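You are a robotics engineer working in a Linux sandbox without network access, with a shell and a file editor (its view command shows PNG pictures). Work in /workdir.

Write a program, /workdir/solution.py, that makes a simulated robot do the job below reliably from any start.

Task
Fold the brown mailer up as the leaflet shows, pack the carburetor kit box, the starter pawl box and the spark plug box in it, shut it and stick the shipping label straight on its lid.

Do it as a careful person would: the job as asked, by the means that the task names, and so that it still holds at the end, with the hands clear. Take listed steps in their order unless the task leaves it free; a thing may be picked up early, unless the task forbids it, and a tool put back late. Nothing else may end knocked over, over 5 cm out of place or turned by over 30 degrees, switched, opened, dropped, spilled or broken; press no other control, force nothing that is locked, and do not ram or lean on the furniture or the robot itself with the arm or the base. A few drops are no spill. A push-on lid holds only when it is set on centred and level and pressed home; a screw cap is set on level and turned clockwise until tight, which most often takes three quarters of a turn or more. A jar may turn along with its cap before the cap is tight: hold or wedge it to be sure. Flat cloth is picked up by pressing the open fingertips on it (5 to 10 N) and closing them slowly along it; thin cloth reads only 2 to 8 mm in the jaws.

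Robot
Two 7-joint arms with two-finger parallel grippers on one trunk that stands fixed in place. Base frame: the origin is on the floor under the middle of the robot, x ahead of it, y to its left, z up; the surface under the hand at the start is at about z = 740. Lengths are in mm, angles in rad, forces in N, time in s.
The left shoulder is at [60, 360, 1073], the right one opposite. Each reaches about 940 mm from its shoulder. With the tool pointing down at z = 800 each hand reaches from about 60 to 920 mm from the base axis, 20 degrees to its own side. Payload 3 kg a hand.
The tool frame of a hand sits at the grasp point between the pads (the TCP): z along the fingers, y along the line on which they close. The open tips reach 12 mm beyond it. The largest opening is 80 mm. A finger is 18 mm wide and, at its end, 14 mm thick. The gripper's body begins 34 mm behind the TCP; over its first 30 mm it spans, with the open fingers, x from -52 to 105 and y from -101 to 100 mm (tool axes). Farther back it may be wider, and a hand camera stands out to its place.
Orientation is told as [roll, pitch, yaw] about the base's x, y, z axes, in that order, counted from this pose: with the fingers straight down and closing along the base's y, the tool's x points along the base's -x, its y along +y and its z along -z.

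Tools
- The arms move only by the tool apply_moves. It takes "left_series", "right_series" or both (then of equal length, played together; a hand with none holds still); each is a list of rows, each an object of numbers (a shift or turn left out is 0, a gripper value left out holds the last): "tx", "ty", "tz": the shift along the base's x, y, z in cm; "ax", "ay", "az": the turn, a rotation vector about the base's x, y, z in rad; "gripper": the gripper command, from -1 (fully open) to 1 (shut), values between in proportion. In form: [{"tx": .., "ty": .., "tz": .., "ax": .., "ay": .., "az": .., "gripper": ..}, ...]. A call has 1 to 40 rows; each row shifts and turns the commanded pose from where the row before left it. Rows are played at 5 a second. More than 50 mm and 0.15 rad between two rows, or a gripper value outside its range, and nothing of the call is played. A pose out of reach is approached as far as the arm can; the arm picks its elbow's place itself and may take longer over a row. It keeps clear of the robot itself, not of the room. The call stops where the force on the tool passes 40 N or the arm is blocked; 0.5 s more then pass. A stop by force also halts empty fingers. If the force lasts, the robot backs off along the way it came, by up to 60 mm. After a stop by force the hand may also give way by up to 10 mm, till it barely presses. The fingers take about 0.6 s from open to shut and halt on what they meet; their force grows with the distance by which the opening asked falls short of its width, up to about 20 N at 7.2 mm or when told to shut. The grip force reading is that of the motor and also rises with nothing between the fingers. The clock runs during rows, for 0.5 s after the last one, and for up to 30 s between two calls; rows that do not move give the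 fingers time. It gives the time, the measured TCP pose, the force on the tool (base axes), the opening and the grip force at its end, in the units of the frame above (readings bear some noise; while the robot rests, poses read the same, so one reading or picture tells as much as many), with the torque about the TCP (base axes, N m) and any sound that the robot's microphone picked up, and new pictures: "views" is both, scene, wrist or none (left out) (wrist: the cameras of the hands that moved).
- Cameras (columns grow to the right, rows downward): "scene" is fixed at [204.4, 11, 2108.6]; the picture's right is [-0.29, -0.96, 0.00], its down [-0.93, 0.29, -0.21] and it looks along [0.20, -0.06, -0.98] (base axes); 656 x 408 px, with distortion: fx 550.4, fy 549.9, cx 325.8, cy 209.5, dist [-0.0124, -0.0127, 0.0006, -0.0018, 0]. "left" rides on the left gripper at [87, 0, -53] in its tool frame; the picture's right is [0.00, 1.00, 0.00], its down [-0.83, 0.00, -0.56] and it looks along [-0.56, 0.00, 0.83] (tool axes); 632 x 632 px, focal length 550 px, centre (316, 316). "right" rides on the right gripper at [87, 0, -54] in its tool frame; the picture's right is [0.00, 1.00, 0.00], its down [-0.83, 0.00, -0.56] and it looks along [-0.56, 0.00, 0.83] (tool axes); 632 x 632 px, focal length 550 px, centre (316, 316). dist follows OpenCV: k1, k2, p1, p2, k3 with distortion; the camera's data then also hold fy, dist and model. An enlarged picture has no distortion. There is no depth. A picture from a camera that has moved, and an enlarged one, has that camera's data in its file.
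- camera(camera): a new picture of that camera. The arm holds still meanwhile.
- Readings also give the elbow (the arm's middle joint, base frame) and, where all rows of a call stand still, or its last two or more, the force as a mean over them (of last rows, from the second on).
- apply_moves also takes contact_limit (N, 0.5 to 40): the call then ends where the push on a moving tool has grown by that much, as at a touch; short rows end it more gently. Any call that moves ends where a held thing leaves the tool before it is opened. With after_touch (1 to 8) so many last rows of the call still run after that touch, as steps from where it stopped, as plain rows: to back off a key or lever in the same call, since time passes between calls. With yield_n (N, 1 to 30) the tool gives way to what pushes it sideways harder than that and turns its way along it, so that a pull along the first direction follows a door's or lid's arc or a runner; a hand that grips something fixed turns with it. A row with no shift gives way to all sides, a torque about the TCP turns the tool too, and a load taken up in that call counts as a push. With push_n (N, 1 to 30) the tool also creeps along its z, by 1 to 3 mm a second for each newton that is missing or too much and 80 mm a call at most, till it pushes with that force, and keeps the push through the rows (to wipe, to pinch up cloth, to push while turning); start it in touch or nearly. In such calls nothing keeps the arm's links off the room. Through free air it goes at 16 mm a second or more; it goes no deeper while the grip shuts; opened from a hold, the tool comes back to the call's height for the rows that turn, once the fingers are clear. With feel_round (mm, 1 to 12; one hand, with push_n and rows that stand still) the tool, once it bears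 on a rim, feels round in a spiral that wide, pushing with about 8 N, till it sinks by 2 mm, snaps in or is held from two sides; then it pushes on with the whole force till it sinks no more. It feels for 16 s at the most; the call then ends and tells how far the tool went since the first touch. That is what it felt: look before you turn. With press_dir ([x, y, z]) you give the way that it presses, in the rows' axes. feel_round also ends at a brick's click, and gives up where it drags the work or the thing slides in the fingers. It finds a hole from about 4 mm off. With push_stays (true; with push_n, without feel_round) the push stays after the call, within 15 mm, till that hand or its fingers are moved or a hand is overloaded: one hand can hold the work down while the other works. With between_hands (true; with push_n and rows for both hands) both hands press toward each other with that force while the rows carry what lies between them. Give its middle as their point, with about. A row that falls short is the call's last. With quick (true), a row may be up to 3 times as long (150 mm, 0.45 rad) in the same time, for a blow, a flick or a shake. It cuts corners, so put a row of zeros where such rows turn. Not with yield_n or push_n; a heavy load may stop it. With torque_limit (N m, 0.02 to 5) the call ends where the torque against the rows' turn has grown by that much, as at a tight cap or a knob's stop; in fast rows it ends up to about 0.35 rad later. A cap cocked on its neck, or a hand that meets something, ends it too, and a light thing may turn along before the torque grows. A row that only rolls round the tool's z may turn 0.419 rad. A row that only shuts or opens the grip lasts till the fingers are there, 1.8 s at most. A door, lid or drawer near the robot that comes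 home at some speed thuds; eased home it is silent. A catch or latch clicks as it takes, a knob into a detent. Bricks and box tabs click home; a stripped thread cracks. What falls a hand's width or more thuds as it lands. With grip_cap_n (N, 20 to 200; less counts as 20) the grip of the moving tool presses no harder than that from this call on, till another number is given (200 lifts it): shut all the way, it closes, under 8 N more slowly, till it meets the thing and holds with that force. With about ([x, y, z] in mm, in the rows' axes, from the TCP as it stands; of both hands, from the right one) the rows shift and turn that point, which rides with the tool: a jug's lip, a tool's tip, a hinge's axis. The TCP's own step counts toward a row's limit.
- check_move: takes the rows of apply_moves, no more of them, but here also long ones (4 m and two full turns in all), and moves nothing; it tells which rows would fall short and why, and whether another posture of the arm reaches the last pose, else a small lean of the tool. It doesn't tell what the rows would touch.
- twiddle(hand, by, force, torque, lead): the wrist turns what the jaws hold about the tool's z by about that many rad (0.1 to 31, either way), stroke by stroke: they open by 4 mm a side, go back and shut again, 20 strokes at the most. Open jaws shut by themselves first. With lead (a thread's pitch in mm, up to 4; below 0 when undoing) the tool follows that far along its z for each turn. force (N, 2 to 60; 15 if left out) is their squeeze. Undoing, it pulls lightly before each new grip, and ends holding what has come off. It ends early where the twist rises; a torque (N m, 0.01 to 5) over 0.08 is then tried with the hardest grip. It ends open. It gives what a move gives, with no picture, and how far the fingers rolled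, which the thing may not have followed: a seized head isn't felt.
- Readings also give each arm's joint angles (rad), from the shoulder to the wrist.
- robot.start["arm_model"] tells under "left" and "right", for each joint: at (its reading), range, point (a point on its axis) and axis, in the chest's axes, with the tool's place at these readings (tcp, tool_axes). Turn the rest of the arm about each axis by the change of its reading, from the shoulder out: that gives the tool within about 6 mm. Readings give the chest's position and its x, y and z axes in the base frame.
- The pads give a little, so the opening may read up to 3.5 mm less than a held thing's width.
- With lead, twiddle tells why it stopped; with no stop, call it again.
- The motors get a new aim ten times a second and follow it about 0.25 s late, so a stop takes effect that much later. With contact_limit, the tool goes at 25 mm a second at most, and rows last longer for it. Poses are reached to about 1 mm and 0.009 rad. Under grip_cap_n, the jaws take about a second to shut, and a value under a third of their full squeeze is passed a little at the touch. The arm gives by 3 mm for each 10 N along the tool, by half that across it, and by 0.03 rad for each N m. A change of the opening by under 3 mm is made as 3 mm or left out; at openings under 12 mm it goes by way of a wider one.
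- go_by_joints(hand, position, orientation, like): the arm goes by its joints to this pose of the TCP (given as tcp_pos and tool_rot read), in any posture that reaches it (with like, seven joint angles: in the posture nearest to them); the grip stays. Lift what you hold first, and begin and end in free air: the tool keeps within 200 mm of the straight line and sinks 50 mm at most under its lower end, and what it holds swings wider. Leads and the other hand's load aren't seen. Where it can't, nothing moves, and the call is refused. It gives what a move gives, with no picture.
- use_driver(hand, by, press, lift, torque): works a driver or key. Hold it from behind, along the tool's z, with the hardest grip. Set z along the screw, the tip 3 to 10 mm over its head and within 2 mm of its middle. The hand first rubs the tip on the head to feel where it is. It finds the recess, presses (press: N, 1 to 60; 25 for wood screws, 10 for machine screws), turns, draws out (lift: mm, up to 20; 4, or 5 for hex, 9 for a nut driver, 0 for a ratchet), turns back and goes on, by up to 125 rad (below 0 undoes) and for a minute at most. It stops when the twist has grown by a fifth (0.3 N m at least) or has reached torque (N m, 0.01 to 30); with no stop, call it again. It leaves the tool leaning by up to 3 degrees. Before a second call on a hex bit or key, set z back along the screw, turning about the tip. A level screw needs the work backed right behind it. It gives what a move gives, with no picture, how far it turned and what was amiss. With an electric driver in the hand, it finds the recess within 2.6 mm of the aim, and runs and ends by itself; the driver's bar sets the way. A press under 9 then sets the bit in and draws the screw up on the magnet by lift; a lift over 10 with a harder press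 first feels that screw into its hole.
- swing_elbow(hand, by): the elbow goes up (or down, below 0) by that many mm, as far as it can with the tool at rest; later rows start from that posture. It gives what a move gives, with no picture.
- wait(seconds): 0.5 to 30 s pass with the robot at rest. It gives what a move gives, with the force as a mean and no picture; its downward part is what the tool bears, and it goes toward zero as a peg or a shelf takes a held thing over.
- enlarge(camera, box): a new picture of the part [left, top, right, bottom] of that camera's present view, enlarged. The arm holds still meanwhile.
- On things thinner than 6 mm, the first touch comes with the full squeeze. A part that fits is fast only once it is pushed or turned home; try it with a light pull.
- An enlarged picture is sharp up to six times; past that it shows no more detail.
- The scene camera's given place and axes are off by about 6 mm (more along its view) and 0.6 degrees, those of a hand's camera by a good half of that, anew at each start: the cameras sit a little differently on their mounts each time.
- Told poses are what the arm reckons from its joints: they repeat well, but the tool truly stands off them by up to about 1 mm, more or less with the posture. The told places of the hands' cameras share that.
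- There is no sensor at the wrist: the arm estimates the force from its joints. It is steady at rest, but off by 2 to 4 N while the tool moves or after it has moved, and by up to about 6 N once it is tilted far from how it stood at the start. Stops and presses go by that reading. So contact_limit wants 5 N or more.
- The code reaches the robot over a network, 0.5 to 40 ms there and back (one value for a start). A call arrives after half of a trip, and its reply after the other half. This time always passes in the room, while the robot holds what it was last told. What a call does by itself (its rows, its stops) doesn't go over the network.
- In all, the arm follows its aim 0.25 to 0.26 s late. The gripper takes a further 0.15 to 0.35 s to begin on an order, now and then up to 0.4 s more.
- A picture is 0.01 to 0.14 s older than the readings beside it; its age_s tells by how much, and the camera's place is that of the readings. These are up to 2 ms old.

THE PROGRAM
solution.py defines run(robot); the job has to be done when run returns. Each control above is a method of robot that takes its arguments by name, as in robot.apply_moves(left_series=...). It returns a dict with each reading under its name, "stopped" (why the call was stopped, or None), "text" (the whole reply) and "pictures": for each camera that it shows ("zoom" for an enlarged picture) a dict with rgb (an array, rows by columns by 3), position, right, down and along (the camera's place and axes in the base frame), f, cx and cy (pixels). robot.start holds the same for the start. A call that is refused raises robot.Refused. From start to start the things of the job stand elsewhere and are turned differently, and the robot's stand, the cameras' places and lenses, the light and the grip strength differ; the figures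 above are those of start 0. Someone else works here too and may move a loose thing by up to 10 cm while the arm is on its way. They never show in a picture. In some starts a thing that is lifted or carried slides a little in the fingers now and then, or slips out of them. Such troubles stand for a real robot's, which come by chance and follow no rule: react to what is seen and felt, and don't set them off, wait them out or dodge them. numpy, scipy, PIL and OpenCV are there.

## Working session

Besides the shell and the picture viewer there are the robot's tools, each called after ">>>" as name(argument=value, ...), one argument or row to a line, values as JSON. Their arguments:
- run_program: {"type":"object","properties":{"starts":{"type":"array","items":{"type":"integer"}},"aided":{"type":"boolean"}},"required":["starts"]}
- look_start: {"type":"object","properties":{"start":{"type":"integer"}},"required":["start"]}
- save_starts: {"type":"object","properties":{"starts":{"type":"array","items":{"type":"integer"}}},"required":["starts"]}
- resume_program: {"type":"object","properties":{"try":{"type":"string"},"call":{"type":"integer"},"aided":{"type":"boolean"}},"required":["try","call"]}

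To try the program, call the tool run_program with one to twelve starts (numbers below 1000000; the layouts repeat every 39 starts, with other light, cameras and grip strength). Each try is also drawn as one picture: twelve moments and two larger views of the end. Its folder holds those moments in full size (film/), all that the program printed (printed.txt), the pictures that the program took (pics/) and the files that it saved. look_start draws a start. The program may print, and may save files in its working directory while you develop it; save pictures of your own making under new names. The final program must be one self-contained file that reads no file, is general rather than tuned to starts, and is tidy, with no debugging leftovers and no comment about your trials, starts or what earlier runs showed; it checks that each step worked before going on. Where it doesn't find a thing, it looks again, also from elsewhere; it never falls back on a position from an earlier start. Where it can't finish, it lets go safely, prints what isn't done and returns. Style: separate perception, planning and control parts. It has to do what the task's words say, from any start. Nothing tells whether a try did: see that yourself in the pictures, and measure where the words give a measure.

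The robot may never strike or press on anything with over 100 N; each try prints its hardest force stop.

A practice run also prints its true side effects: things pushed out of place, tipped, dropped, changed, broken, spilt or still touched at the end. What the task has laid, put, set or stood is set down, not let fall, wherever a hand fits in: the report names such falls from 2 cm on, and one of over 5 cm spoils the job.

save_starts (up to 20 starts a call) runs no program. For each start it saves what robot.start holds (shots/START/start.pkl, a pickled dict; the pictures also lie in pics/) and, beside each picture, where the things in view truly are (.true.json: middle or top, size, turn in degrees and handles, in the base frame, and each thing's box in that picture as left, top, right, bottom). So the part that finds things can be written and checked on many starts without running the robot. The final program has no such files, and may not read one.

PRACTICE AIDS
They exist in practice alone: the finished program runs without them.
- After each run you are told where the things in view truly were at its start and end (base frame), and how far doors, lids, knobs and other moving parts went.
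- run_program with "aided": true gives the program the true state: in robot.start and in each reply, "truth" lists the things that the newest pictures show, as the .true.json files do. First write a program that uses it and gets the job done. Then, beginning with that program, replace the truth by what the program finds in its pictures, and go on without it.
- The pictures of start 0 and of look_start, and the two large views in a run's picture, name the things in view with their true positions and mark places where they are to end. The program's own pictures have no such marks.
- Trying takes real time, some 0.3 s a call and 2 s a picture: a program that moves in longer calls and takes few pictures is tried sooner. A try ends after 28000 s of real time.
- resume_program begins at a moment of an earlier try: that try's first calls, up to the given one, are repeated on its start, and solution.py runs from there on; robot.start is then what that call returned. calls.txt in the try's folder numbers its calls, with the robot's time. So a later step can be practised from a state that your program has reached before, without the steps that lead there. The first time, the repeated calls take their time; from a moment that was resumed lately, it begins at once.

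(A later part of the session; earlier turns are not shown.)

View /workdir/runs/002_start1/pics/000_scene.png

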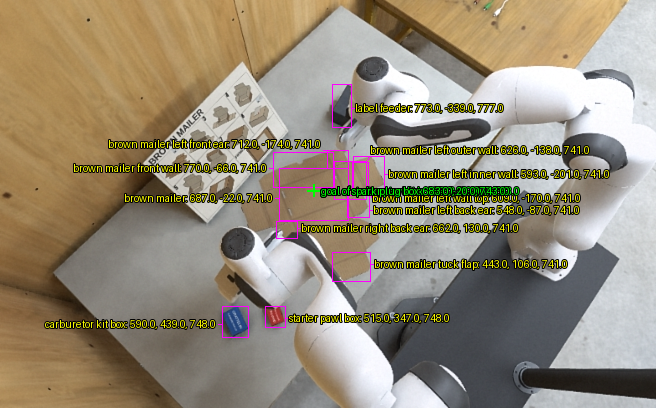

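```bash
cd /workdir; mkdir -p tools; cat > tools/tab.py <<'E'
import json,glob,pickle,numpy as np
for s in range(39):
    T={}
    for f in glob.glob(f'shots/{s}/pics/*.true.json'):
        for t in json.load(open(f))['things']: T[t['name']]=t
    d=pickle.load(open(f'shots/{s}/start.pkl','rb'))
    print('---',s,'L',d['left_tcp_pos'],'R',d['right_tcp_pos'],'chest',d['chest position'] if 'chest position' in d else '', 'cam',d['pictures']['scene']['position'],d['pictures']['scene']['f'],d['pictures']['scene']['rgb'].shape,d['pictures']['left']['f'],d['pictures']['left']['rgb'].shape)
    print('   ',' | '.join(f"{n.replace('brown ','')}:{t.get('centre',t.get('top'))} {t.get('size')} {t.get('yaw')}" for n,t in sorted(T.items()) if 'size' in t).replace('.0',''))
E
python3 tools/tab.py
```

```text
--- 0 L [503.3, 215.7, 1043.1] R [510.1, -141.8, 1051.6] chest [0.2, -0.0, 1073.0] cam [ 204.4   11.  2108.6] 550.4 (408, 656, 3) 550.5 (632, 632, 3)
    mailer:[442, -40, 741] [196, 123, 3] -110 | mailer inside:[446, -41, 743] [152, 96] -110 | carburetor kit box:[463, 248, 748] [75, 50, 17] 18 | shipping label:[479, -344, 815] [76, 100, 0] -121 | spark plug box:[712, 132, 751] [88, 24, 22] -163 | starter pawl box:[557, 313, 748] [60, 42, 17] 124
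--- 1 L [584.1, 297.9, 986.0] R [624.5, -170.3, 1024.1] chest [0.0, -0.0, 1073.1] cam [ 297.7  359.5 2112.7] 447.2 (408, 656, 3) 550.5 (632, 632, 3)
    mailer:[687, -22, 741] [196, 123, 3] 62 | mailer inside:[683, -20, 743] [152, 96] 62 | carburetor kit box:[590, 439, 748] [75, 50, 17] 159 | label feeder:[773, -339, 777] [120, 118, 75] -76 | shipping label:[741, -347, 815] [76, 100, 0] -76 | spark plug box:[602, 267, 751] [88, 24, 22] -7 | starter pawl box:[515, 347, 748] [60, 42, 17] -27
--- 2 L [519.0, 289.8, 1022.6] R [601.0, -154.7, 991.0] chest [0.1, 0.1, 1073.0] cam [ 254.2 -231.  1759.2] 497.8 (408, 656, 3) 550.5 (632, 632, 3)
    mailer:[526, -13, 741] [196, 123, 3] -68 | mailer inside:[530, -12, 743] [152, 96] -68 | carburetor kit box:[377, 276, 748] [75, 50, 17] -76 | label feeder:[717, -296, 777] [120, 118, 75] -122 | shipping label:[689, -279, 815] [76, 100, 0] -122 | spark plug box:[547, 339, 751] [88, 24, 22] -137 | starter pawl box:[704, 293, 748] [60, 42, 17] -164
--- 3 L [636.1, 286.0, 1010.3] R [588.0, -145.9, 1003.1] chest [-0.0, -0.2, 1073.3] cam [ 162.3  -55.5 2072.3] 550.4 (408, 656, 3) 550.5 (632, 632, 3)
    mailer:[554, -52, 741] [196, 123, 3] -67 | mailer inside:[557, -50, 743] [152, 96] -67 | carburetor kit box:[625, 364, 748] [75, 50, 17] -96 | shipping label:[758, -356, 815] [76, 100, 0] -105 | spark plug box:[735, 200, 751] [88, 24, 22] 134 | starter pawl box:[486, 293, 748] [60, 42, 17] 87
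--- 4 L [318.8, 690.1, 1022.6] R [619.7, -122.1, 994.8] chest [-0.1, 0.1, 1072.9] cam [ 165.5  -13.2 2237.6] 550.4 (408, 656, 3) 550.5 (632, 632, 3)
    mailer:[527, -19, 741] [196, 123, 3] -82 | mailer inside:[531, -18, 743] [152, 96] -82 | carburetor kit box:[735, 322, 748] [75, 50, 17] 6 | label feeder:[681, -314, 777] [120, 118, 75] -79 | shipping label:[649, -320, 815] [76, 100, 0] -79 | spark plug box:[610, 330, 751] [88, 24, 22] 49 | starter pawl box:[795, 413, 748] [60, 42, 17] 101
--- 5 L [460.1, 230.1, 1066.7] R [556.8, -271.9, 1054.6] chest [0.1, -0.1, 1072.9] cam [ 187.2   50.6 2104.4] 550.4 (408, 656, 3) 550.5 (632, 632, 3)
    mailer:[611, -67, 741] [196, 123, 3] 170 | mailer inside:[610, -71, 743] [152, 96] 170 | carburetor kit box:[511, 129, 748] [75, 50, 17] 5 | label feeder:[549, -474, 777] [120, 118, 75] -116 | shipping label:[519, -459, 815] [76, 100, 0] -116 | spark plug box:[632, 219, 751] [88, 24, 22] 133 | starter pawl box:[731, 233, 748] [60, 42, 17] -130
--- 6 L [607.8, 214.9, 1066.1] R [493.3, -194.9, 1051.8] chest [0.0, 0.0, 1072.9] cam [ 230.1   33.9 1794.6] 409.4 (408, 656, 3) 550.5 (632, 632, 3)
    mailer:[579, -132, 741] [196, 123, 3] -13 | mailer inside:[580, -128, 743] [152, 96] -13 | carburetor kit box:[520, 338, 748] [75, 50, 17] -90 | shipping label:[572, -432, 815] [76, 100, 0] -82 | spark plug box:[461, 201, 751] [88, 24, 22] -142 | starter pawl box:[645, 252, 748] [60, 42, 17] 162
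--- 7 L [559.1, 345.2, 1050.3] R [676.4, -110.3, 1017.4] chest [0.0, 0.0, 1073.2] cam [ 482.3  -33.8 1842.5] 466.0 (408, 656, 3) 550.5 (632, 632, 3)
    mailer:[558, 72, 741] [196, 123, 3] -112 | mailer inside:[561, 70, 743] [152, 96] -112 | carburetor kit box:[698, 345, 748] [75, 50, 17] 102 | label feeder:[706, -328, 777] [120, 118, 75] -69 | shipping label:[675, -340, 815] [76, 100, 0] -69 | spark plug box:[476, 302, 751] [88, 24, 22] -22 | starter pawl box:[808, 236, 748] [60, 42, 17] -64
--- 8 L [589.8, 324.4, 1059.4] R [649.0, -232.7, 1006.7] chest [0.1, -0.0, 1073.2] cam [ 312.4  -27.1 1805.3] 398.2 (408, 656, 3) 550.5 (632, 632, 3)
    mailer:[558, -87, 741] [196, 123, 3] -73 | mailer inside:[562, -86, 743] [152, 96] -73 | carburetor kit box:[618, 181, 748] [75, 50, 17] -97 | label feeder:[604, -424, 777] [120, 118, 75] -117 | shipping label:[575, -408, 815] [76, 100, 0] -117 | spark plug box:[520, 208, 751] [88, 24, 22] 6 | starter pawl box:[656, 312, 748] [60, 42, 17] 4
--- 9 L [533.4, 200.0, 1034.4] R [492.4, -284.2, 989.7] chest [0.0, -0.1, 1072.9] cam [ 249.7 -253.8 1822.1] 373.9 (408, 656, 3) 550.5 (632, 632, 3)
    mailer:[519, -101, 741] [196, 123, 3] -123 | mailer inside:[522, -104, 743] [152, 96] -123 | carburetor kit box:[599, 283, 748] [75, 50, 17] 43 | label feeder:[537, -523, 777] [120, 118, 75] -97 | shipping label:[504, -519, 815] [76, 100, 0] -97 | spark plug box:[621, 164, 751] [88, 24, 22] -99 | starter pawl box:[711, 253, 748] [60, 42, 17] 40
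--- 10 L [522.0, 297.3, 1025.4] R [485.6, -183.8, 1075.8] chest [0.1, 0.1, 1073.0] cam [  99.1  -10.5 2115.1] 550.4 (408, 656, 3) 550.5 (632, 632, 3)
    mailer:[557, -47, 741] [196, 123, 3] -100 | mailer inside:[560, -48, 743] [152, 96] -100 | carburetor kit box:[740, 204, 748] [75, 50, 17] 148 | label feeder:[538, -360, 777] [120, 118, 75] -82 | shipping label:[505, -364, 815] [76, 100, 0] -82 | spark plug box:[433, 263, 751] [88, 24, 22] -138 | starter pawl box:[800, 320, 748] [60, 42, 17] 99
--- 11 L [586.7, 321.0, 999.4] R [612.5, -235.1, 1074.0] chest [0.0, 0.0, 1073.0] cam [ 174.6  -53.7 2103.3] 550.4 (408, 656, 3) 550.5 (632, 632, 3)
    mailer:[588, -44, 741] [196, 123, 3] -125 | mailer inside:[591, -47, 743] [152, 96] -125 | carburetor kit box:[530, 236, 748] [75, 50, 17] 60 | label feeder:[610, -390, 777] [120, 118, 75] -113 | shipping label:[580, -378, 815] [76, 100, 0] -113 | spark plug box:[797, 186, 751] [88, 24, 22] -50 | starter pawl box:[767, 310, 748] [60, 42, 17] 52
--- 12 L [600.9, 250.0, 1022.0] R [590.5, -258.4, 988.1] chest [0.1, -0.1, 1073.1] cam [ 190.5 -244.5 2172.6] 550.4 (408, 656, 3) 550.5 (632, 632, 3)
    mailer:[460, -23, 741] [196, 123, 3] -148 | mailer inside:[462, -26, 743] [152, 96] -148 | carburetor kit box:[380, 204, 748] [75, 50, 17] 30 | label feeder:[511, -514, 777] [120, 118, 75] -120 | shipping label:[482, -497, 815] [76, 100, 0] -120 | spark plug box:[595, 301, 751] [88, 24, 22] 22 | starter pawl box:[573, 221, 748] [60, 42, 17] 8
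--- 13 L [452.9, 307.6, 1012.8] R [540.3, -127.9, 1017.4] chest [-0.1, 0.2, 1073.0] cam [ 329.2   44.  1835. ] 427.4 (408, 656, 3) 550.5 (632, 632, 3)
    mailer:[557, -17, 741] [196, 123, 3] -91 | mailer inside:[561, -18, 743] [152, 96] -91 | carburetor kit box:[653, 317, 748] [75, 50, 17] 100 | shipping label:[652, -371, 815] [76, 100, 0] -95 | spark plug box:[541, 386, 751] [88, 24, 22] 116 | starter pawl box:[776, 419, 748] [60, 42, 17] -11
--- 14 L [508.7, 209.8, 1026.3] R [602.6, -155.8, 985.4] chest [0.1, -0.1, 1073.3] cam [ 369.6  123.2 1863.4] 399.0 (408, 656, 3) 550.5 (632, 632, 3)
    mailer:[474, -78, 741] [196, 123, 3] -84 | mailer inside:[478, -78, 743] [152, 96] -84 | carburetor kit box:[547, 418, 748] [75, 50, 17] 133 | shipping label:[474, -442, 815] [76, 100, 0] -66 | spark plug box:[547, 274, 751] [88, 24, 22] -97 | starter pawl box:[354, 226, 748] [60, 42, 17] -28
--- 15 L [497.8, 288.3, 1005.2] R [614.4, -275.8, 1038.9] chest [-0.1, 0.1, 1073.1] cam [ 519.8 -139.  1829.1] 468.3 (408, 656, 3) 550.5 (632, 632, 3)
    mailer:[524, -38, 741] [196, 123, 3] -119 | mailer inside:[528, -40, 743] [152, 96] -119 | carburetor kit box:[787, 64, 748] [75, 50, 17] 119 | label feeder:[775, -398, 777] [120, 118, 75] -94 | shipping label:[742, -396, 815] [76, 100, 0] -94 | spark plug box:[556, 339, 751] [88, 24, 22] -76 | starter pawl box:[665, 243, 748] [60, 42, 17] 161
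--- 16 L [557.9, 373.3, 1026.3] R [505.7, -146.8, 1007.9] chest [-0.0, -0.0, 1073.0] cam [ 197.7 -207.6 2141.4] 550.4 (408, 656, 3) 550.5 (632, 632, 3)
    mailer:[519, 3, 741] [196, 123, 3] -112 | mailer inside:[523, 2, 743] [152, 96] -112 | carburetor kit box:[525, 413, 748] [75, 50, 17] 77 | shipping label:[636, -370, 815] [76, 100, 0] -89 | spark plug box:[495, 275, 751] [88, 24, 22] -175 | starter pawl box:[667, 393, 748] [60, 42, 17] -5
--- 17 L [520.3, 270.5, 1034.1] R [640.0, -185.3, 1011.5] chest [-0.0, -0.0, 1073.0] cam [ 312.5 -116.6 1767. ] 456.6 (408, 656, 3) 550.5 (632, 632, 3)
    mailer:[450, 6, 741] [196, 123, 3] -80 | mailer inside:[454, 7, 743] [152, 96] -80 | carburetor kit box:[663, 330, 748] [75, 50, 17] 49 | label feeder:[624, -350, 777] [120, 118, 75] -88 | shipping label:[591, -351, 815] [76, 100, 0] -88 | spark plug box:[602, 218, 751] [88, 24, 22] 174 | starter pawl box:[462, 294, 748] [60, 42, 17] -96
--- 18 L [548.5, 258.5, 1047.0] R [550.9, -153.9, 1020.3] chest [-0.1, 0.1, 1073.0] cam [ 214.5  -54.9 1778.5] 510.0 (408, 656, 3) 550.5 (632, 632, 3)
    mailer:[537, -107, 741] [196, 123, 3] -37 | mailer inside:[539, -104, 743] [152, 96] -37 | carburetor kit box:[529, 342, 748] [75, 50, 17] 90 | shipping label:[615, -408, 815] [76, 100, 0] -76 | spark plug box:[759, 314, 751] [88, 24, 22] -97 | starter pawl box:[507, 242, 748] [60, 42, 17] 178
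--- 19 L [452.6, 348.0, 1017.5] R [576.9, -167.6, 1018.4] chest [0.1, -0.1, 1073.0] cam [ 511.9  275.9 1781.8] 348.8 (408, 656, 3) 550.5 (632, 632, 3)
    mailer:[637, 59, 741] [196, 123, 3] -178 | mailer inside:[637, 55, 743] [152, 96] -178 | carburetor kit box:[640, 311, 748] [75, 50, 17] 56 | label feeder:[701, -390, 777] [120, 118, 75] -90 | shipping label:[668, -390, 815] [76, 100, 0] -90 | spark plug box:[531, 309, 751] [88, 24, 22] -118 | starter pawl box:[740, 338, 748] [60, 42, 17] -146
--- 20 L [475.8, 487.7, 1041.9] R [478.6, -77.1, 981.1] chest [-0.0, -0.0, 1072.9] cam [ 393.1  163.7 1770.8] 313.7 (408, 656, 3) 550.5 (632, 632, 3)
    mailer:[434, 145, 741] [196, 123, 3] -105 | mailer inside:[437, 144, 743] [152, 96] -105 | carburetor kit box:[737, 305, 748] [75, 50, 17] -99 | label feeder:[632, -210, 777] [120, 118, 75] -107 | shipping label:[601, -200, 815] [76, 100, 0] -107 | spark plug box:[675, 422, 751] [88, 24, 22] 109 | starter pawl box:[616, 315, 748] [60, 42, 17] -134
--- 21 L [610.1, 318.9, 1070.2] R [577.1, -310.0, 999.4] chest [0.2, 0.0, 1072.9] cam [ 155.  -376.  2147.7] 461.5 (408, 656, 3) 550.5 (632, 632, 3)
    mailer:[423, -77, 741] [196, 123, 3] -65 | mailer inside:[427, -76, 743] [152, 96] -65 | carburetor kit box:[664, 252, 748] [75, 50, 17] -169 | label feeder:[524, -513, 777] [120, 118, 75] -56 | leaflet:[897, -156, 873] [420, 193, 265] -89 | shipping label:[496, -531, 815] [76, 100, 0] -56 | spark plug box:[501, 315, 751] [88, 24, 22] 167 | starter pawl box:[468, 179, 748] [60, 42, 17] -171
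--- 22 L [588.5, 283.0, 1022.5] R [515.3, -291.7, 1043.4] chest [0.1, 0.1, 1073.0] cam [ 451.4  -61.9 1861.8] 435.5 (408, 656, 3) 550.5 (632, 632, 3)
    mailer:[530, -169, 741] [196, 123, 3] 38 | mailer inside:[527, -166, 743] [152, 96] 38 | carburetor kit box:[676, 322, 748] [75, 50, 17] -117 | label feeder:[574, -445, 777] [120, 118, 75] -115 | shipping label:[544, -431, 815] [76, 100, 0] -115 | spark plug box:[551, 250, 751] [88, 24, 22] -30 | starter pawl box:[690, 228, 748] [60, 42, 17] -179
--- 23 L [418.3, 300.0, 992.1] R [579.6, 5.2, 981.6] chest [0.0, 0.1, 1072.8] cam [ 394.1  157.9 1834.1] 355.2 (408, 656, 3) 550.5 (632, 632, 3)
    mailer:[491, 164, 741] [196, 123, 3] -129 | mailer inside:[494, 162, 743] [152, 96] -129 | carburetor kit box:[652, 446, 748] [75, 50, 17] 95 | shipping label:[683, -301, 815] [76, 100, 0] -75 | spark plug box:[489, 458, 751] [88, 24, 22] -135 | starter pawl box:[757, 246, 748] [60, 42, 17] 75
--- 24 L [440.7, 318.6, 987.4] R [532.6, -111.7, 1009.0] chest [-0.0, 0.1, 1073.0] cam [ 338.5  -37.5 1889.1] 491.2 (408, 656, 3) 550.5 (632, 632, 3)
    mailer:[501, -9, 741] [196, 123, 3] -89 | mailer inside:[505, -9, 743] [152, 96] -89 | carburetor kit box:[618, 336, 748] [75, 50, 17] 94 | shipping label:[490, -388, 815] [76, 100, 0] -67 | spark plug box:[448, 355, 751] [88, 24, 22] -173 | starter pawl box:[731, 319, 748] [60, 42, 17] 43
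--- 25 L [595.6, 314.8, 1011.8] R [581.5, -296.6, 1074.1] chest [-0.0, 0.0, 1073.1] cam [ 400.1   51.9 1767.5] 366.1 (408, 656, 3) 550.5 (632, 632, 3)
    mailer:[660, -82, 741] [196, 123, 3] 132 | mailer inside:[657, -85, 743] [152, 96] 132 | carburetor kit box:[531, 203, 748] [75, 50, 17] 73 | label feeder:[788, -390, 777] [120, 118, 75] -86 | shipping label:[755, -392, 815] [76, 100, 0] -86 | spark plug box:[639, 298, 751] [88, 24, 22] 1 | starter pawl box:[887, 227, 748] [60, 42, 17] -118
--- 26 L [587.9, 319.5, 1062.8] R [615.2, -287.7, 1014.5] chest [-0.1, -0.1, 1073.1] cam [ 430.1   19.4 1821.3] 375.0 (408, 656, 3) 550.5 (632, 632, 3)
    mailer:[639, -15, 741] [196, 123, 3] 161 | mailer inside:[638, -18, 743] [152, 96] 161 | carburetor kit box:[710, 325, 748] [75, 50, 17] -53 | label feeder:[693, -455, 777] [120, 118, 75] -68 | shipping label:[663, -467, 815] [76, 100, 0] -68 | spark plug box:[557, 227, 751] [88, 24, 22] 59 | starter pawl box:[764, 128, 748] [60, 42, 17] -27
--- 27 L [545.6, 389.5, 993.3] R [553.3, -142.4, 977.2] chest [-0.1, 0.1, 1072.9] cam [ 407.8   39.8 1822.7] 466.9 (408, 656, 3) 550.5 (632, 632, 3)
    mailer:[517, 25, 741] [196, 123, 3] -79 | mailer inside:[521, 26, 743] [152, 96] -79 | carburetor kit box:[511, 428, 748] [75, 50, 17] -155 | label feeder:[638, -295, 777] [120, 118, 75] -98 | shipping label:[605, -290, 815] [76, 100, 0] -98 | spark plug box:[540, 308, 751] [88, 24, 22] -6 | starter pawl box:[645, 450, 748] [60, 42, 17] -67
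--- 28 L [553.7, 208.7, 990.4] R [490.7, -241.5, 1014.3] chest [0.0, -0.0, 1073.1] cam [ 340.4  -96.6 1825.1] 464.7 (408, 656, 3) 550.5 (632, 632, 3)
    mailer:[409, -90, 741] [196, 123, 3] -58 | mailer inside:[413, -88, 743] [152, 96] -58 | carburetor kit box:[474, 225, 748] [75, 50, 17] -7 | label feeder:[672, -300, 777] [120, 118, 75] -65 | shipping label:[642, -314, 815] [76, 100, 0] -65 | spark plug box:[317, 254, 751] [88, 24, 22] 19 | starter pawl box:[635, 179, 748] [60, 42, 17] 12
--- 29 L [481.4, 227.5, 1017.3] R [502.0, -125.9, 1053.2] chest [0.1, -0.2, 1073.1] cam [ 252.6   29.4 1791.2] 463.3 (408, 656, 3) 550.5 (632, 632, 3)
    mailer:[511, -1, 741] [196, 123, 3] -73 | mailer inside:[514, 0, 743] [152, 96] -73 | carburetor kit box:[646, 254, 748] [75, 50, 17] -103 | shipping label:[747, -375, 815] [76, 100, 0] -95 | spark plug box:[737, 286, 751] [88, 24, 22] 134 | starter pawl box:[502, 421, 748] [60, 42, 17] -153
--- 30 L [415.6, 375.9, 982.4] R [482.0, -56.9, 1027.0] chest [-0.1, -0.0, 1073.1] cam [ 190.9  129.  1784.2] 477.9 (408, 656, 3) 550.5 (632, 632, 3)
    mailer:[447, 84, 741] [196, 123, 3] -118 | mailer inside:[450, 82, 743] [152, 96] -118 | carburetor kit box:[735, 277, 748] [75, 50, 17] -174 | shipping label:[554, -380, 815] [76, 100, 0] -101 | spark plug box:[622, 430, 751] [88, 24, 22] -88 | starter pawl box:[686, 375, 748] [60, 42, 17] -116
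--- 31 L [533.9, 311.6, 1072.6] R [519.7, -135.7, 1069.2] chest [-0.0, 0.0, 1072.9] cam [ 133.5  123.3 2141.1] 550.4 (408, 656, 3) 550.5 (632, 632, 3)
    mailer:[376, 17, 741] [196, 123, 3] -116 | mailer inside:[379, 15, 743] [152, 96] -116 | carburetor kit box:[582, 348, 748] [75, 50, 17] 59 | label feeder:[648, -315, 777] [120, 118, 75] -63 | shipping label:[618, -330, 815] [76, 100, 0] -63 | spark plug box:[341, 285, 751] [88, 24, 22] 128 | starter pawl box:[641, 169, 748] [60, 42, 17] -104
--- 32 L [566.2, 221.8, 1022.5] R [543.3, -137.5, 1066.1] chest [0.0, -0.1, 1073.0] cam [ 228.2  206.4 1815.1] 426.5 (408, 656, 3) 550.5 (632, 632, 3)
    mailer:[478, -109, 741] [196, 123, 3] -91 | mailer inside:[482, -109, 743] [152, 96] -91 | carburetor kit box:[755, 308, 748] [75, 50, 17] 87 | shipping label:[465, -416, 815] [76, 100, 0] -90 | spark plug box:[504, 284, 751] [88, 24, 22] 21 | starter pawl box:[594, 364, 748] [60, 42, 17] 164
--- 33 L [490.8, 321.3, 994.8] R [616.1, -160.8, 1026.1] chest [0.0, -0.1, 1072.8] cam [ 306.3  -74.1 1783.2] 416.0 (408, 656, 3) 550.5 (632, 632, 3)
    mailer:[414, 19, 741] [196, 123, 3] -86 | mailer inside:[418, 19, 743] [152, 96] -86 | carburetor kit box:[529, 443, 748] [75, 50, 17] 151 | label feeder:[642, -296, 777] [120, 118, 75] -103 | shipping label:[610, -288, 815] [76, 100, 0] -103 | spark plug box:[537, 279, 751] [88, 24, 22] 146 | starter pawl box:[678, 344, 748] [60, 42, 17] 5
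--- 34 L [449.7, 247.0, 1079.7] R [647.6, -213.7, 982.5] chest [-0.0, 0.1, 1072.8] cam [ 353.2  -55.4 1847.6] 468.1 (408, 656, 3) 550.5 (632, 632, 3)
    mailer:[599, -60, 741] [196, 123, 3] -6 | mailer inside:[600, -56, 743] [152, 96] -6 | carburetor kit box:[755, 323, 748] [75, 50, 17] 114 | label feeder:[780, -335, 777] [120, 118, 75] -66 | shipping label:[750, -348, 815] [76, 100, 0] -66 | spark plug box:[489, 385, 751] [88, 24, 22] 85 | starter pawl box:[722, 426, 748] [60, 42, 17] -25
--- 35 L [575.1, 383.8, 1003.5] R [645.0, -266.3, 1065.8] chest [0.1, 0.0, 1072.9] cam [ 513.3 -295.3 1746.4] 389.9 (408, 656, 3) 550.5 (632, 632, 3)
    mailer:[560, -1, 741] [196, 123, 3] -102 | carburetor kit box:[829, 172, 748] [75, 50, 17] 40 | label feeder:[816, -348, 777] [120, 118, 75] -95 | shipping label:[783, -345, 815] [76, 100, 0] -95 | spark plug box:[756, 230, 751] [88, 24, 22] -89 | starter pawl box:[673, 381, 748] [60, 42, 17] 161
--- 36 L [503.3, 233.1, 1016.3] R [479.0, -209.7, 1039.6] chest [0.1, -0.1, 1072.9] cam [ 411.8  261.2 1785.5] 529.2 (408, 656, 3) 550.5 (632, 632, 3)
    mailer:[578, -88, 741] [196, 123, 3] -140 | mailer inside:[580, -91, 743] [152, 96] -140 | carburetor kit box:[442, 269, 748] [75, 50, 17] -79 | label feeder:[518, -375, 777] [120, 118, 75] -84 | shipping label:[485, -378, 815] [76, 100, 0] -84 | spark plug box:[674, 173, 751] [88, 24, 22] 75 | starter pawl box:[618, 289, 748] [60, 42, 17] 5
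--- 37 L [491.8, 310.2, 1036.8] R [657.3, -209.2, 1006.6] chest [-0.1, 0.1, 1072.8] cam [ 421.2 -250.  1832.5] 318.1 (408, 656, 3) 550.5 (632, 632, 3)
    mailer:[569, 15, 741] [196, 123, 3] -71 | mailer inside:[573, 17, 743] [152, 96] -71 | carburetor kit box:[714, 279, 748] [75, 50, 17] -138 | label feeder:[602, -427, 777] [120, 118, 75] -99 | shipping label:[569, -423, 815] [76, 100, 0] -99 | spark plug box:[552, 336, 751] [88, 24, 22] 36 | starter pawl box:[836, 331, 748] [60, 42, 17] -138
--- 38 L [496.5, 138.8, 1009.0] R [636.7, -267.5, 984.7] chest [0.0, 0.0, 1073.1] cam [ 280.8 -192.9 1782.2] 445.5 (408, 656, 3) 550.5 (632, 632, 3)
    mailer:[481, -133, 741] [196, 123, 3] -74 | mailer inside:[485, -132, 743] [152, 96] -74 | carburetor kit box:[701, 228, 748] [75, 50, 17] -26 | label feeder:[623, -473, 777] [120, 118, 75] -76 | shipping label:[591, -481, 815] [76, 100, 0] -76 | spark plug box:[492, 196, 751] [88, 24, 22] 110 | starter pawl box:[708, 114, 748] [60, 42, 17] 23
```

```bash
cd /workdir; cat > tools/sheet.py <<'E'
import sys,cv2,numpy as np
def sheet(files,out,cols,w=None,labels=None):
    ims=[cv2.imread(f) if isinstance(f,str) else f for f in files]
    if w: ims=[cv2.resize(i,(w,int(i.shape[0]*w/i.shape[1])),interpolation=cv2.INTER_AREA) for i in ims]
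    H=max(i.shape[0] for i in ims);W=max(i.shape[1] for i in ims)
    rows=(len(ims)+cols-1)//cols
    S=np.zeros((rows*H,cols*W,3),np.uint8)
    for k,i in enumerate(ims):
        i=i.copy()
        if labels: cv2.putText(i,str(labels[k]),(4,18),0,0.6,(0,255,255),2)
        S[k//cols*H:k//cols*H+i.shape[0],k%cols*W:k%cols*W+i.shape[1]]=i
    cv2.imwrite(out,S)
if __name__=='__main__':
    out=sys.argv[1];cols=int(sys.argv[2]);w=int(sys.argv[3]);fs=sys.argv[4:]
    sheet(fs,out,cols,w or None,[f.split('/')[-1][:-4] for f in fs])
E
mkdir -p v; python3 -c "
import sys;sys.path.insert(0,'tools')
from sheet import sheet
sheet([f'shots/{s}/pics/000_scene.png' for s in range(12)],'v/a.png',3,None,list(range(12)))
sheet([f'shots/{s}/pics/000_scene.png' for s in range(12,39)],'v/b.png',5,400,list(range(12,39)))
"
```

```text
(no output)
```

View /workdir/v/a.png

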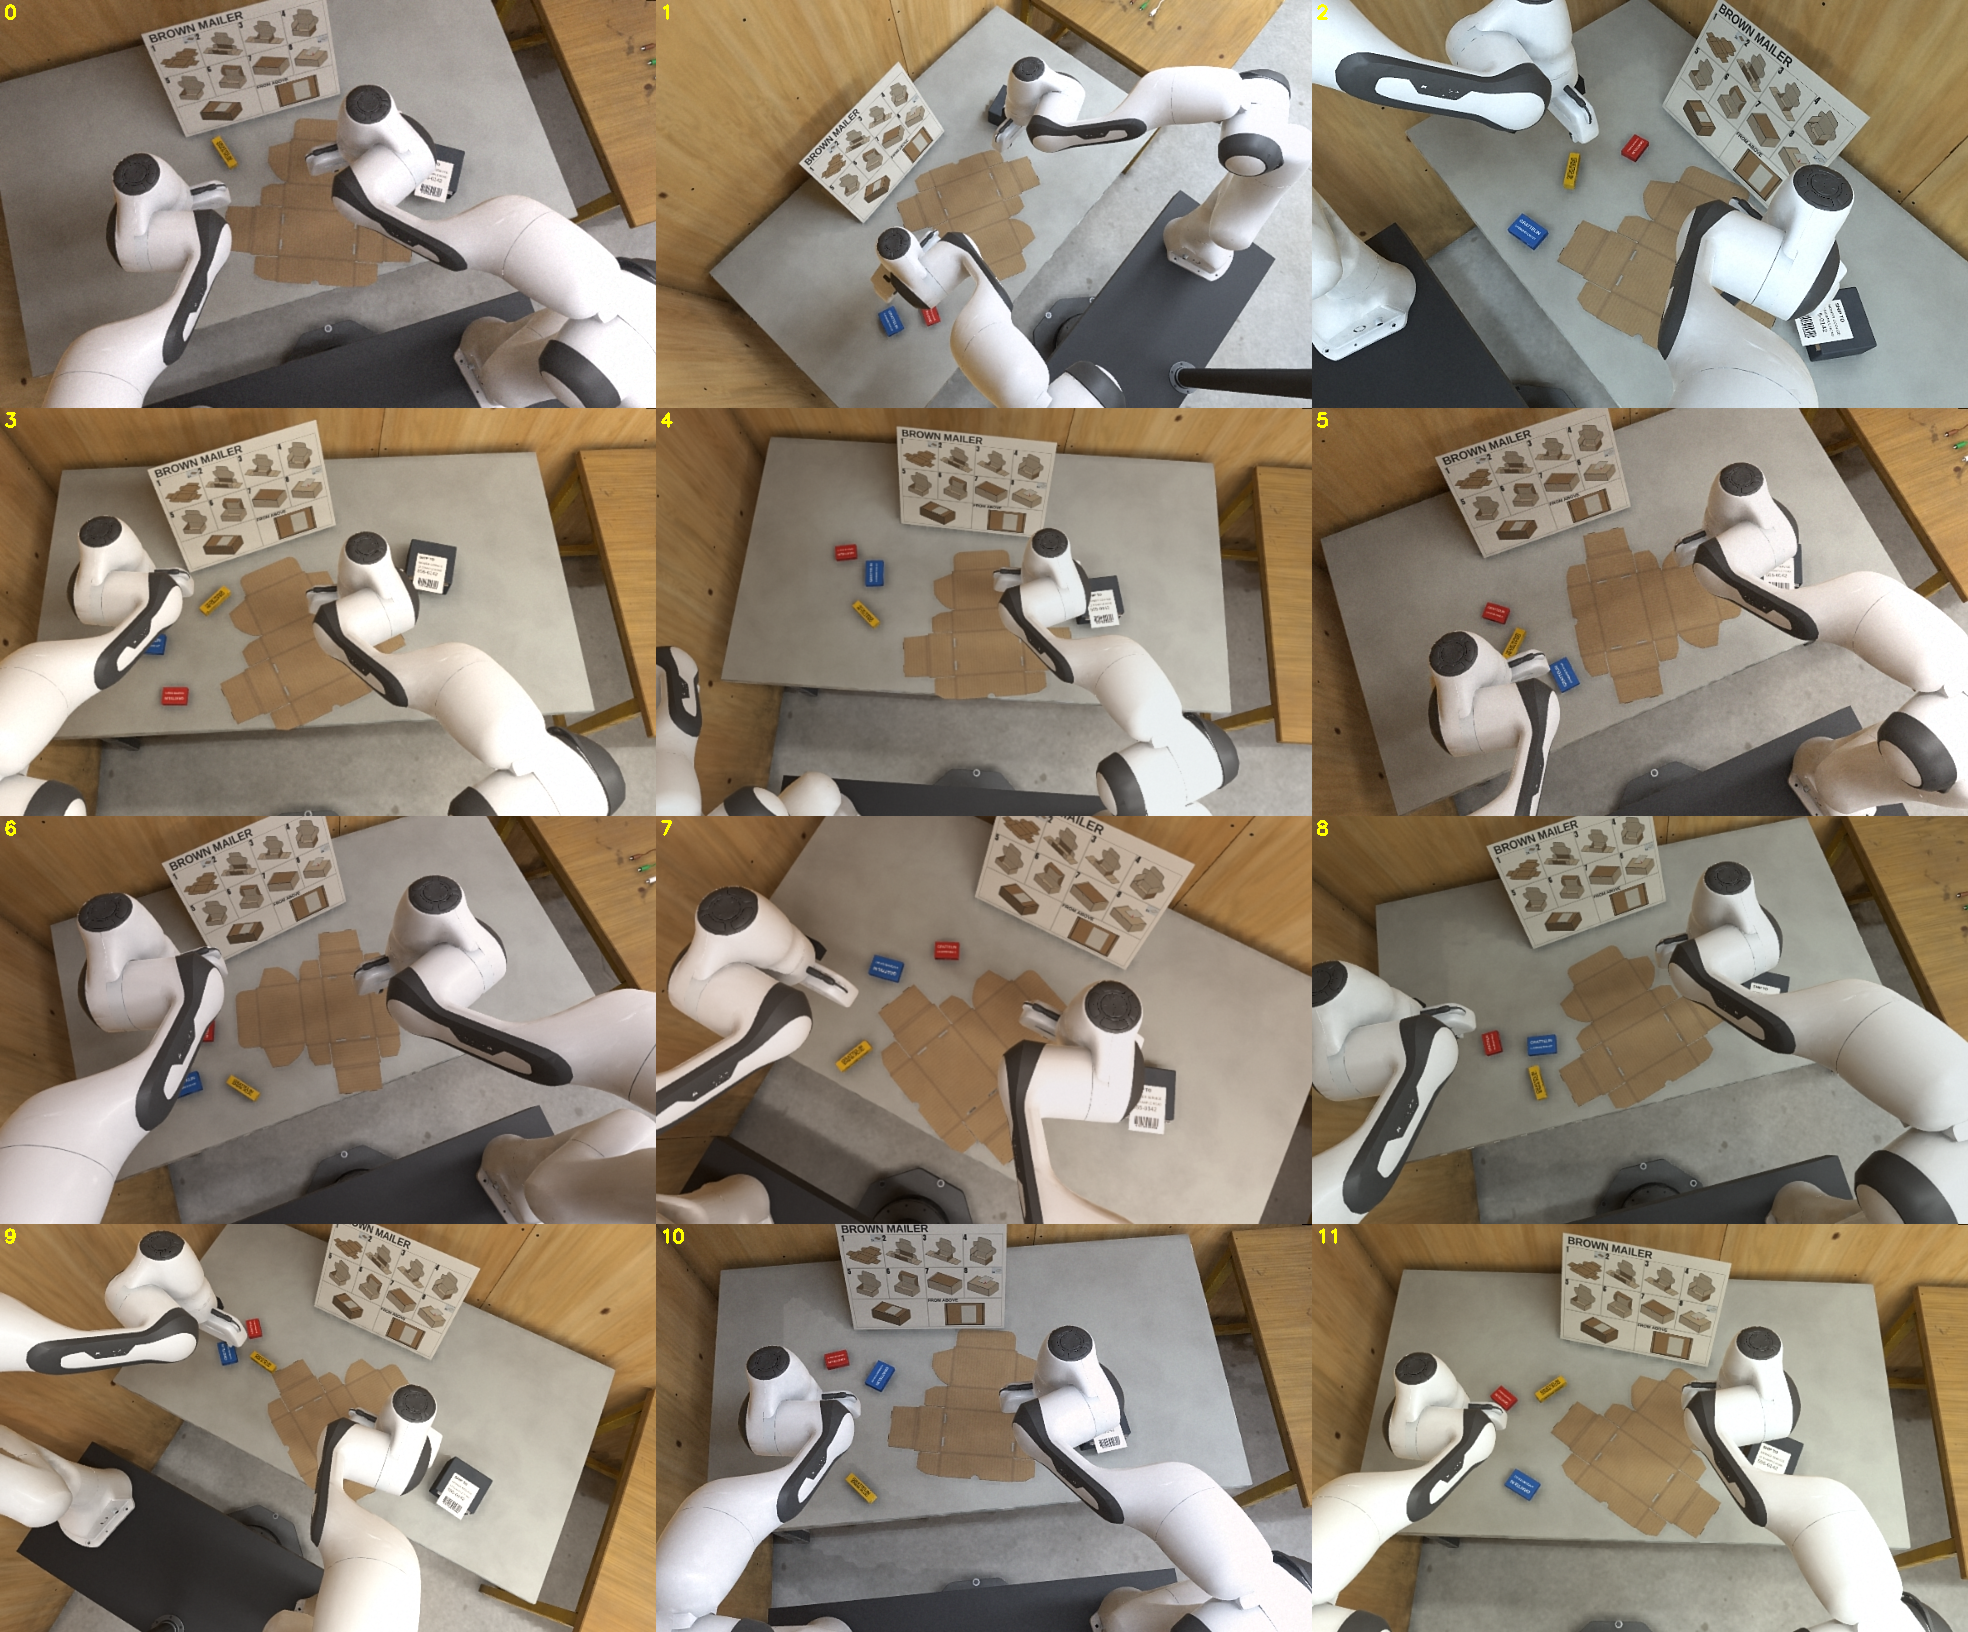

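View /workdir/v/b.png

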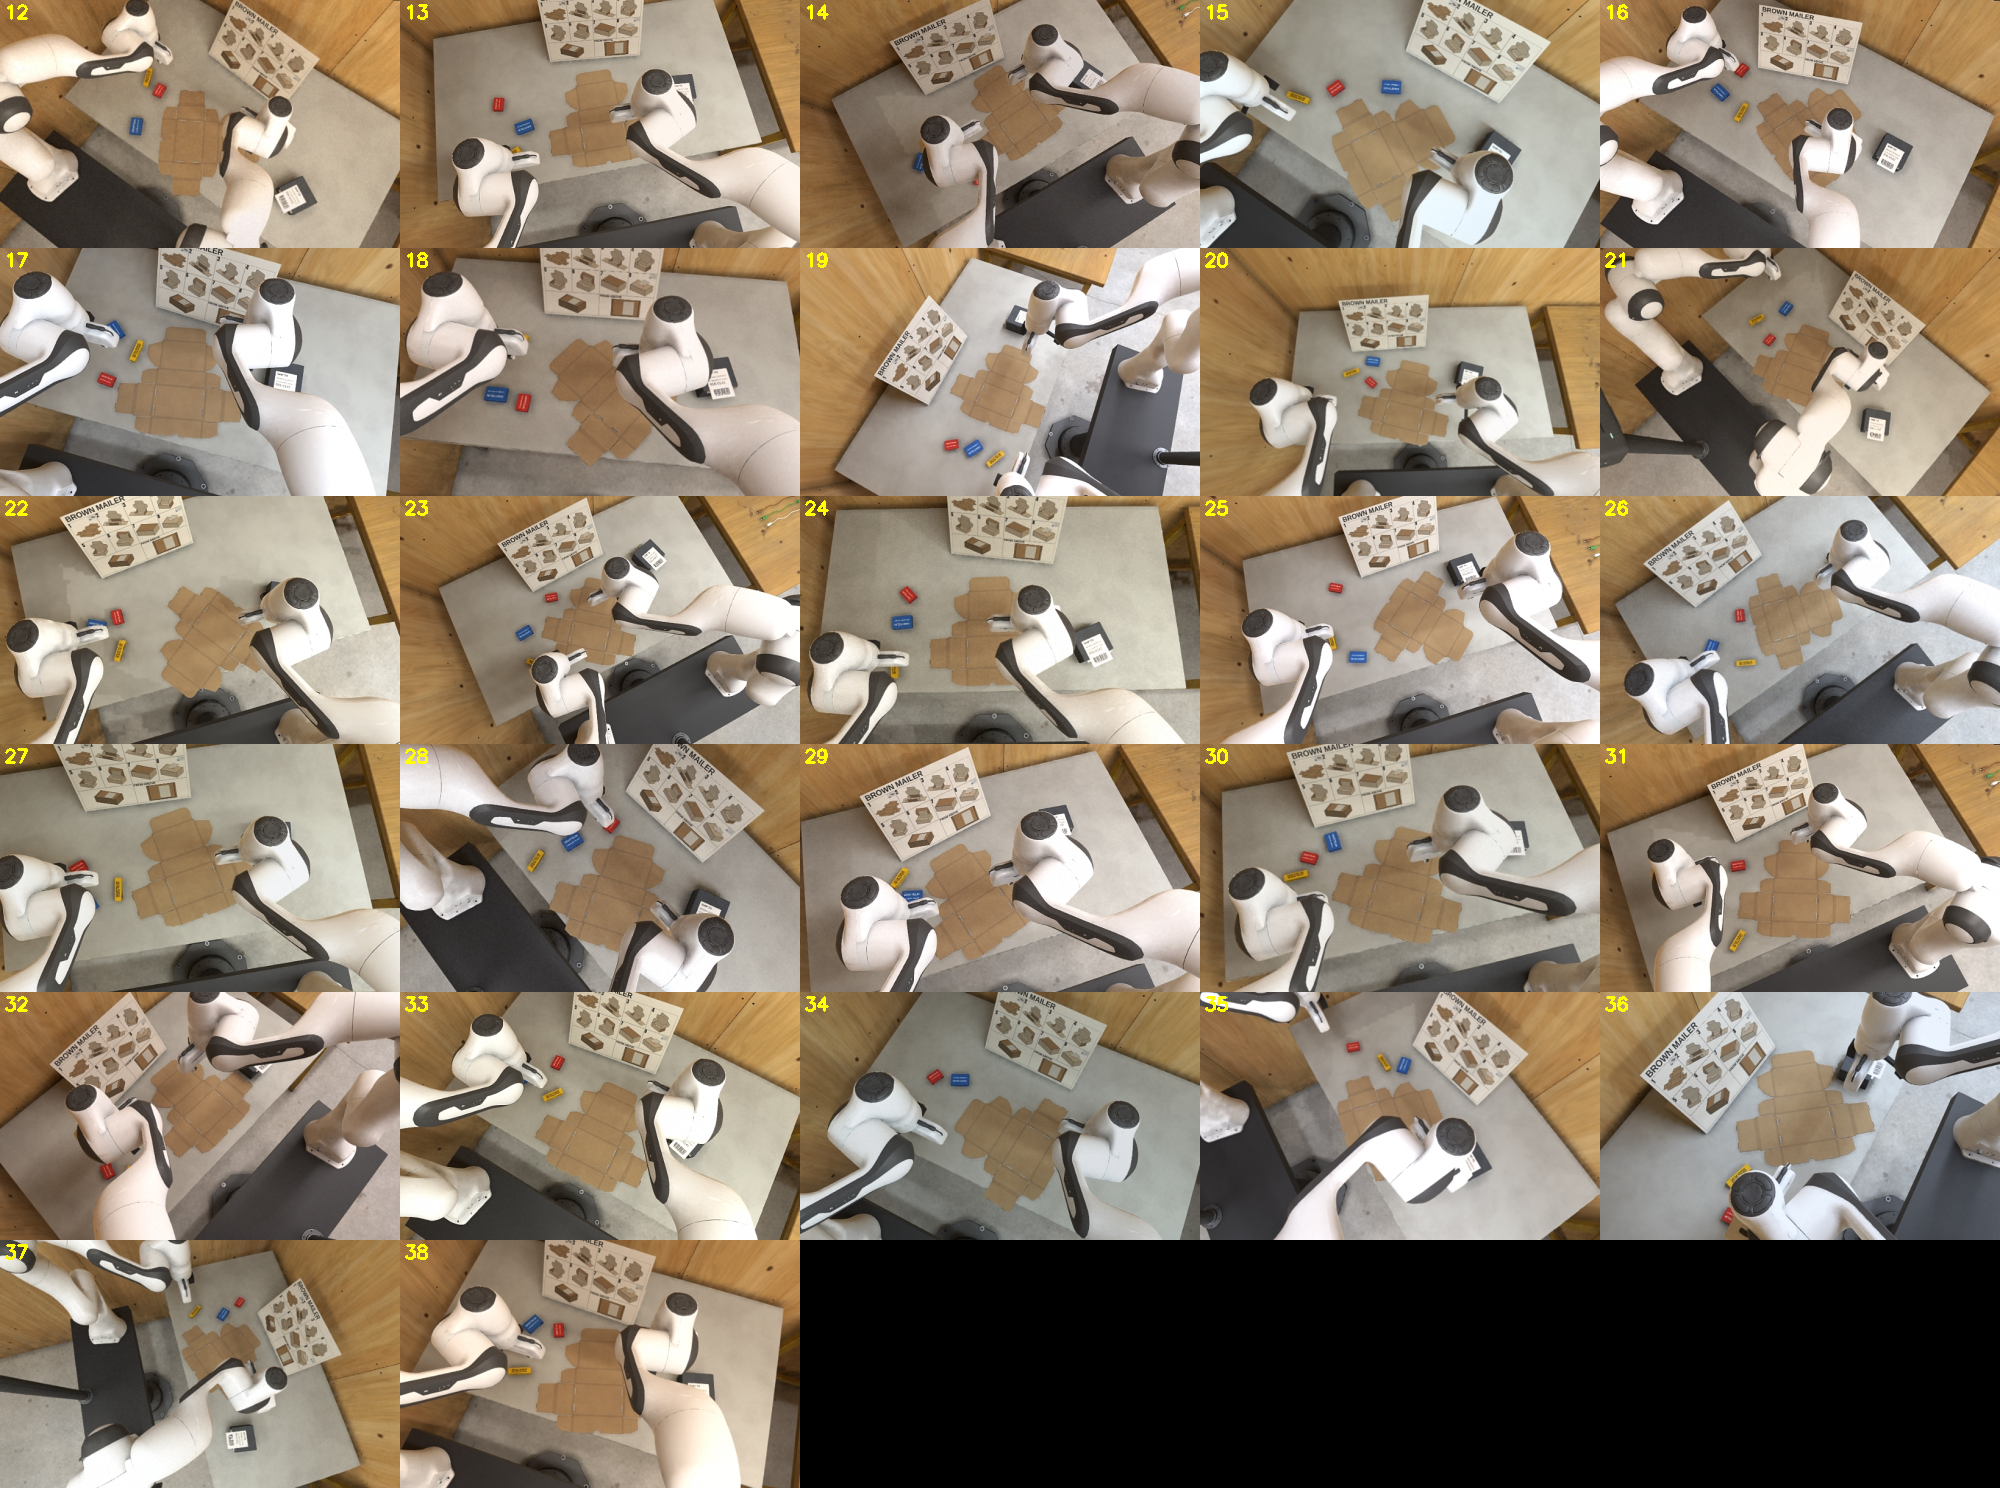

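```bash
cd /workdir; cat > solution.py <<'E'
import numpy as np, json, time
def run(robot):
    print(robot.start['text'])
    print(json.dumps(robot.start.get('truth'))[:200])
    r=robot.apply_moves(right_series=[dict(tx=-2,ty=-4.5)]*10,views='scene')
    print(r['text']); print(r.keys())
    print(json.dumps(r.get('truth')))
    for box in ([235,15,325,75],[310,15,400,75],[235,55,325,115],[310,55,400,115],[235,90,400,140],[235,135,425,300],[410,160,480,230]):
        r=robot.enlarge(camera='scene',box=box)
    print(r['text'])
    print({k:{a:(b if a!='rgb' else b.shape) for a,b in v.items()} for k,v in r['pictures'].items()})
E
```

```text
(no output)
```

>>> run_program(
  starts=[4],
  aided=true,
)

```text
start 4: the program ran to its end; ended at 3 s after 8 calls; force stops 0; side effects: none; picture: runs/004_start4/film.png
truly, at the start (base frame, mm): brown mailer middle [527.0, -19.0, 741.0], turned -82.0 degrees; carburetor kit box middle [735.0, 322.0, 748.0], turned 6.0 degrees; brown mailer inside top [531.0, -18.0, 743.0], turned -82.0 degrees; starter pawl box middle [795.0, 413.0, 748.0], turned 101.0 degrees; spark plug box middle [610.0, 330.0, 751.0], turned 49.0 degrees; shipping label middle [649.0, -320.0, 815.0], turned -79.0 degrees; brown mailer right back ear middle [635.0, -128.0, 741.0], turned to 0.0 degrees (shut 90.0, open 0.0); brown mailer right outer wall middle [544.0, -149.0, 741.0], turned to 0.0 degrees (shut 90.0, open 0.0); brown mailer right wall top middle [549.0, -184.0, 741.0], turned to 0.0 degrees (shut 90.0, open 0.0); brown mailer right lid wing middle [727.0, -105.0, 741.0], turned to 0.0 degrees (shut 90.0, open 0.0); brown mailer back wall middle [620.0, -7.0, 741.0], turned to -0.0 degrees (shut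 90.0, open 0.0); brown mailer right inner wall middle [553.0, -219.0, 741.0], turned to 0.0 degrees (shut 90.0, open 0.0); label feeder middle [681.0, -314.0, 777.0], turned -79.0 degrees; brown mailer lid middle [711.0, 6.0, 741.0], turned to -0.0 degrees (shut 90.0, open 0.0); brown mailer right front ear middle [451.0, -152.0, 741.0], turned to -0.0 degrees (shut 90.0, open 0.0); brown mailer front wall middle [434.0, -31.0, 741.0], turned to 0.0 degrees (shut 90.0, open 0.0)
truly, at the end (base frame, mm): brown mailer middle [527.0, -19.0, 741.0], turned -82.0 degrees; carburetor kit box middle [735.0, 322.0, 748.0], turned 6.0 degrees; brown mailer inside top [531.0, -18.0, 743.0], turned -82.0 degrees; starter pawl box middle [795.0, 413.0, 748.0], turned 101.0 degrees; spark plug box middle [610.0, 330.0, 751.0], turned 49.0 degrees; shipping label middle [649.0, -320.0, 815.0], turned -79.0 degrees; label feeder middle [681.0, -314.0, 777.0], turned -79.0 degrees
truly, parts that move: brown mailer right back ear turns from 90 (shut) to 0 (open) degrees: 0 at the start, 0 to 0 on the way, 0 at the end; brown mailer right outer wall turns from 90 (shut) to 0 (open) degrees: 0 at the start, 0 to 0 on the way, 0 at the end; brown mailer right wall top turns from 90 (shut) to 0 (open) degrees: 0 at the start, 0 to 0 on the way, 0 at the end; brown mailer right lid wing turns from 90 (shut) to 0 (open) degrees: 0 at the start, 0 to 0 on the way, 0 at the end; brown mailer back wall turns from 90 (shut) to 0 (open) degrees: -0 at the start, -0 to -0 on the way, -0 at the end; brown mailer right inner wall turns from 90 (shut) to 0 (open) degrees: 0 at the start, 0 to 0 on the way, 0 at the end; brown mailer lid turns from 90 (shut) to 0 (open) degrees: -0 at the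 start, -0 to -0 on the way, -0 at the end; brown mailer right front ear turns from 90 (shut) to 0 (open) degrees: -0 at the start, -0 to -0 on the way, -0 at the end
.8, 690.3, 1022.6]
left_tool_rot: [-0.002, 0.002, -0.002]
left_wrist_force: [1.0, 0.9, -0.6]
left_wrist_torque: [-0.06, 0.13, 0.02]
left_grip_width: 79.9
left_grasp_force: 0.1
left_joint angles: [-0.915, -0.325, 0.009, 2.552, 0.002, 0.916, -0.909]
left_elbow: [47.1, 342.0, 1399.0]
right_tcp_pos: [418.5, -571.7, 994.4]
right_tool_rot: [0.004, -0.002, 0.002]
right_wrist_force: [-1.1, 1.7, 2.0]
right_wrist_torque: [-0.17, 0.02, -0.04]
right_grip_width: 79.9
right_grasp_force: 0.1
right_joint angles: [-0.15, -0.309, -0.387, 2.597, -0.15, 0.838, -0.424]
right_elbow: [32.0, -387.1, 1397.0]
right joints allow a turn about the tool's z of: [2.618, -3.84]
chest position: [-0.1, 0.2, 1072.9]
chest axes: [[1.0, -0.0001, 0.0], [0.0001, 1.0, -0.0001], [0.0, 0.0001, 1.0]]
dict_keys(['stopped', 'text', 'clock', 'left_tcp_pos', 'left_tool_rot', 'left_wrist_force', 'left_wrist_torque', 'left_grip_width', 'left_grasp_force', 'left_joint angles', 'left_elbow', 'right_tcp_pos', 'right_tool_rot', 'right_wrist_force', 'right_wrist_torque', 'right_grip_width', 'right_grasp_force', 'right_joint angles', 'right_elbow', "right joints allow a turn about the tool's z of", 'chest position', 'chest axes', 'truth', 'pictures'])
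[{"name": "brown mailer", "centre": [527.0, -19.0, 741.0], "size": [196.0, 123.0, 3.0], "yaw": -82.0, "tilt": 0, "foot_top_z": [740.0, 743.0]}, {"name": "carburetor kit box", "centre": [735.0, 322.0, 748.0], "size": [75.0, 50.0, 17.0], "yaw": 6.0, "tilt": 0, "foot_top_z": [740.0, 757.0]}, {"name": "brown mailer inside", "top": [531.0, -18.0, 743.0], "size": [152.0, 96.0], "yaw": -82.0}, {"name": "starter pawl box", "centre": [795.0, 413.0, 748.0], "size": [60.0, 42.0, 17.0], "yaw": 101.0, "tilt": 0, "foot_top_z": [740.0, 757.0]}, {"name": "spark plug box", "centre": [610.0, 330.0, 751.0], "size": [88.0, 24.0, 22.0], "yaw": 49.0, "tilt": 0, "foot_top_z": [740.0, 762.0]}, {"name": "shipping label", "centre": [649.0, -320.0, 815.0], "size": [76.0, 100.0, 0.0], "yaw": -79.0, "tilt": 0, "foot_top_z": [814.0, 816.0]}, {"name": "label feeder", "centre": [681.0, -314.0, 777.0], "size": [120.0, 118.0, 75.0], "yaw": -79.0, "tilt": 0, "foot_top_z": [740.0, 815.0]}]
5.86 times; it has an f, cx and cy of its own
{'zoom': {'position': array([ 165.5,  -13.2, 2237.6]), 'right': array([ 0.0689, -0.9976,  0.    ]), 'down': array([-0.9505, -0.0656, -0.3037]), 'along': array([ 0.303 ,  0.0209, -0.9528]), 'f': 3224.5, 'cx': -371.9, 'cy': 291.0, 'age_s': 0.039, 'rgb': (412, 656, 3)}}
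```

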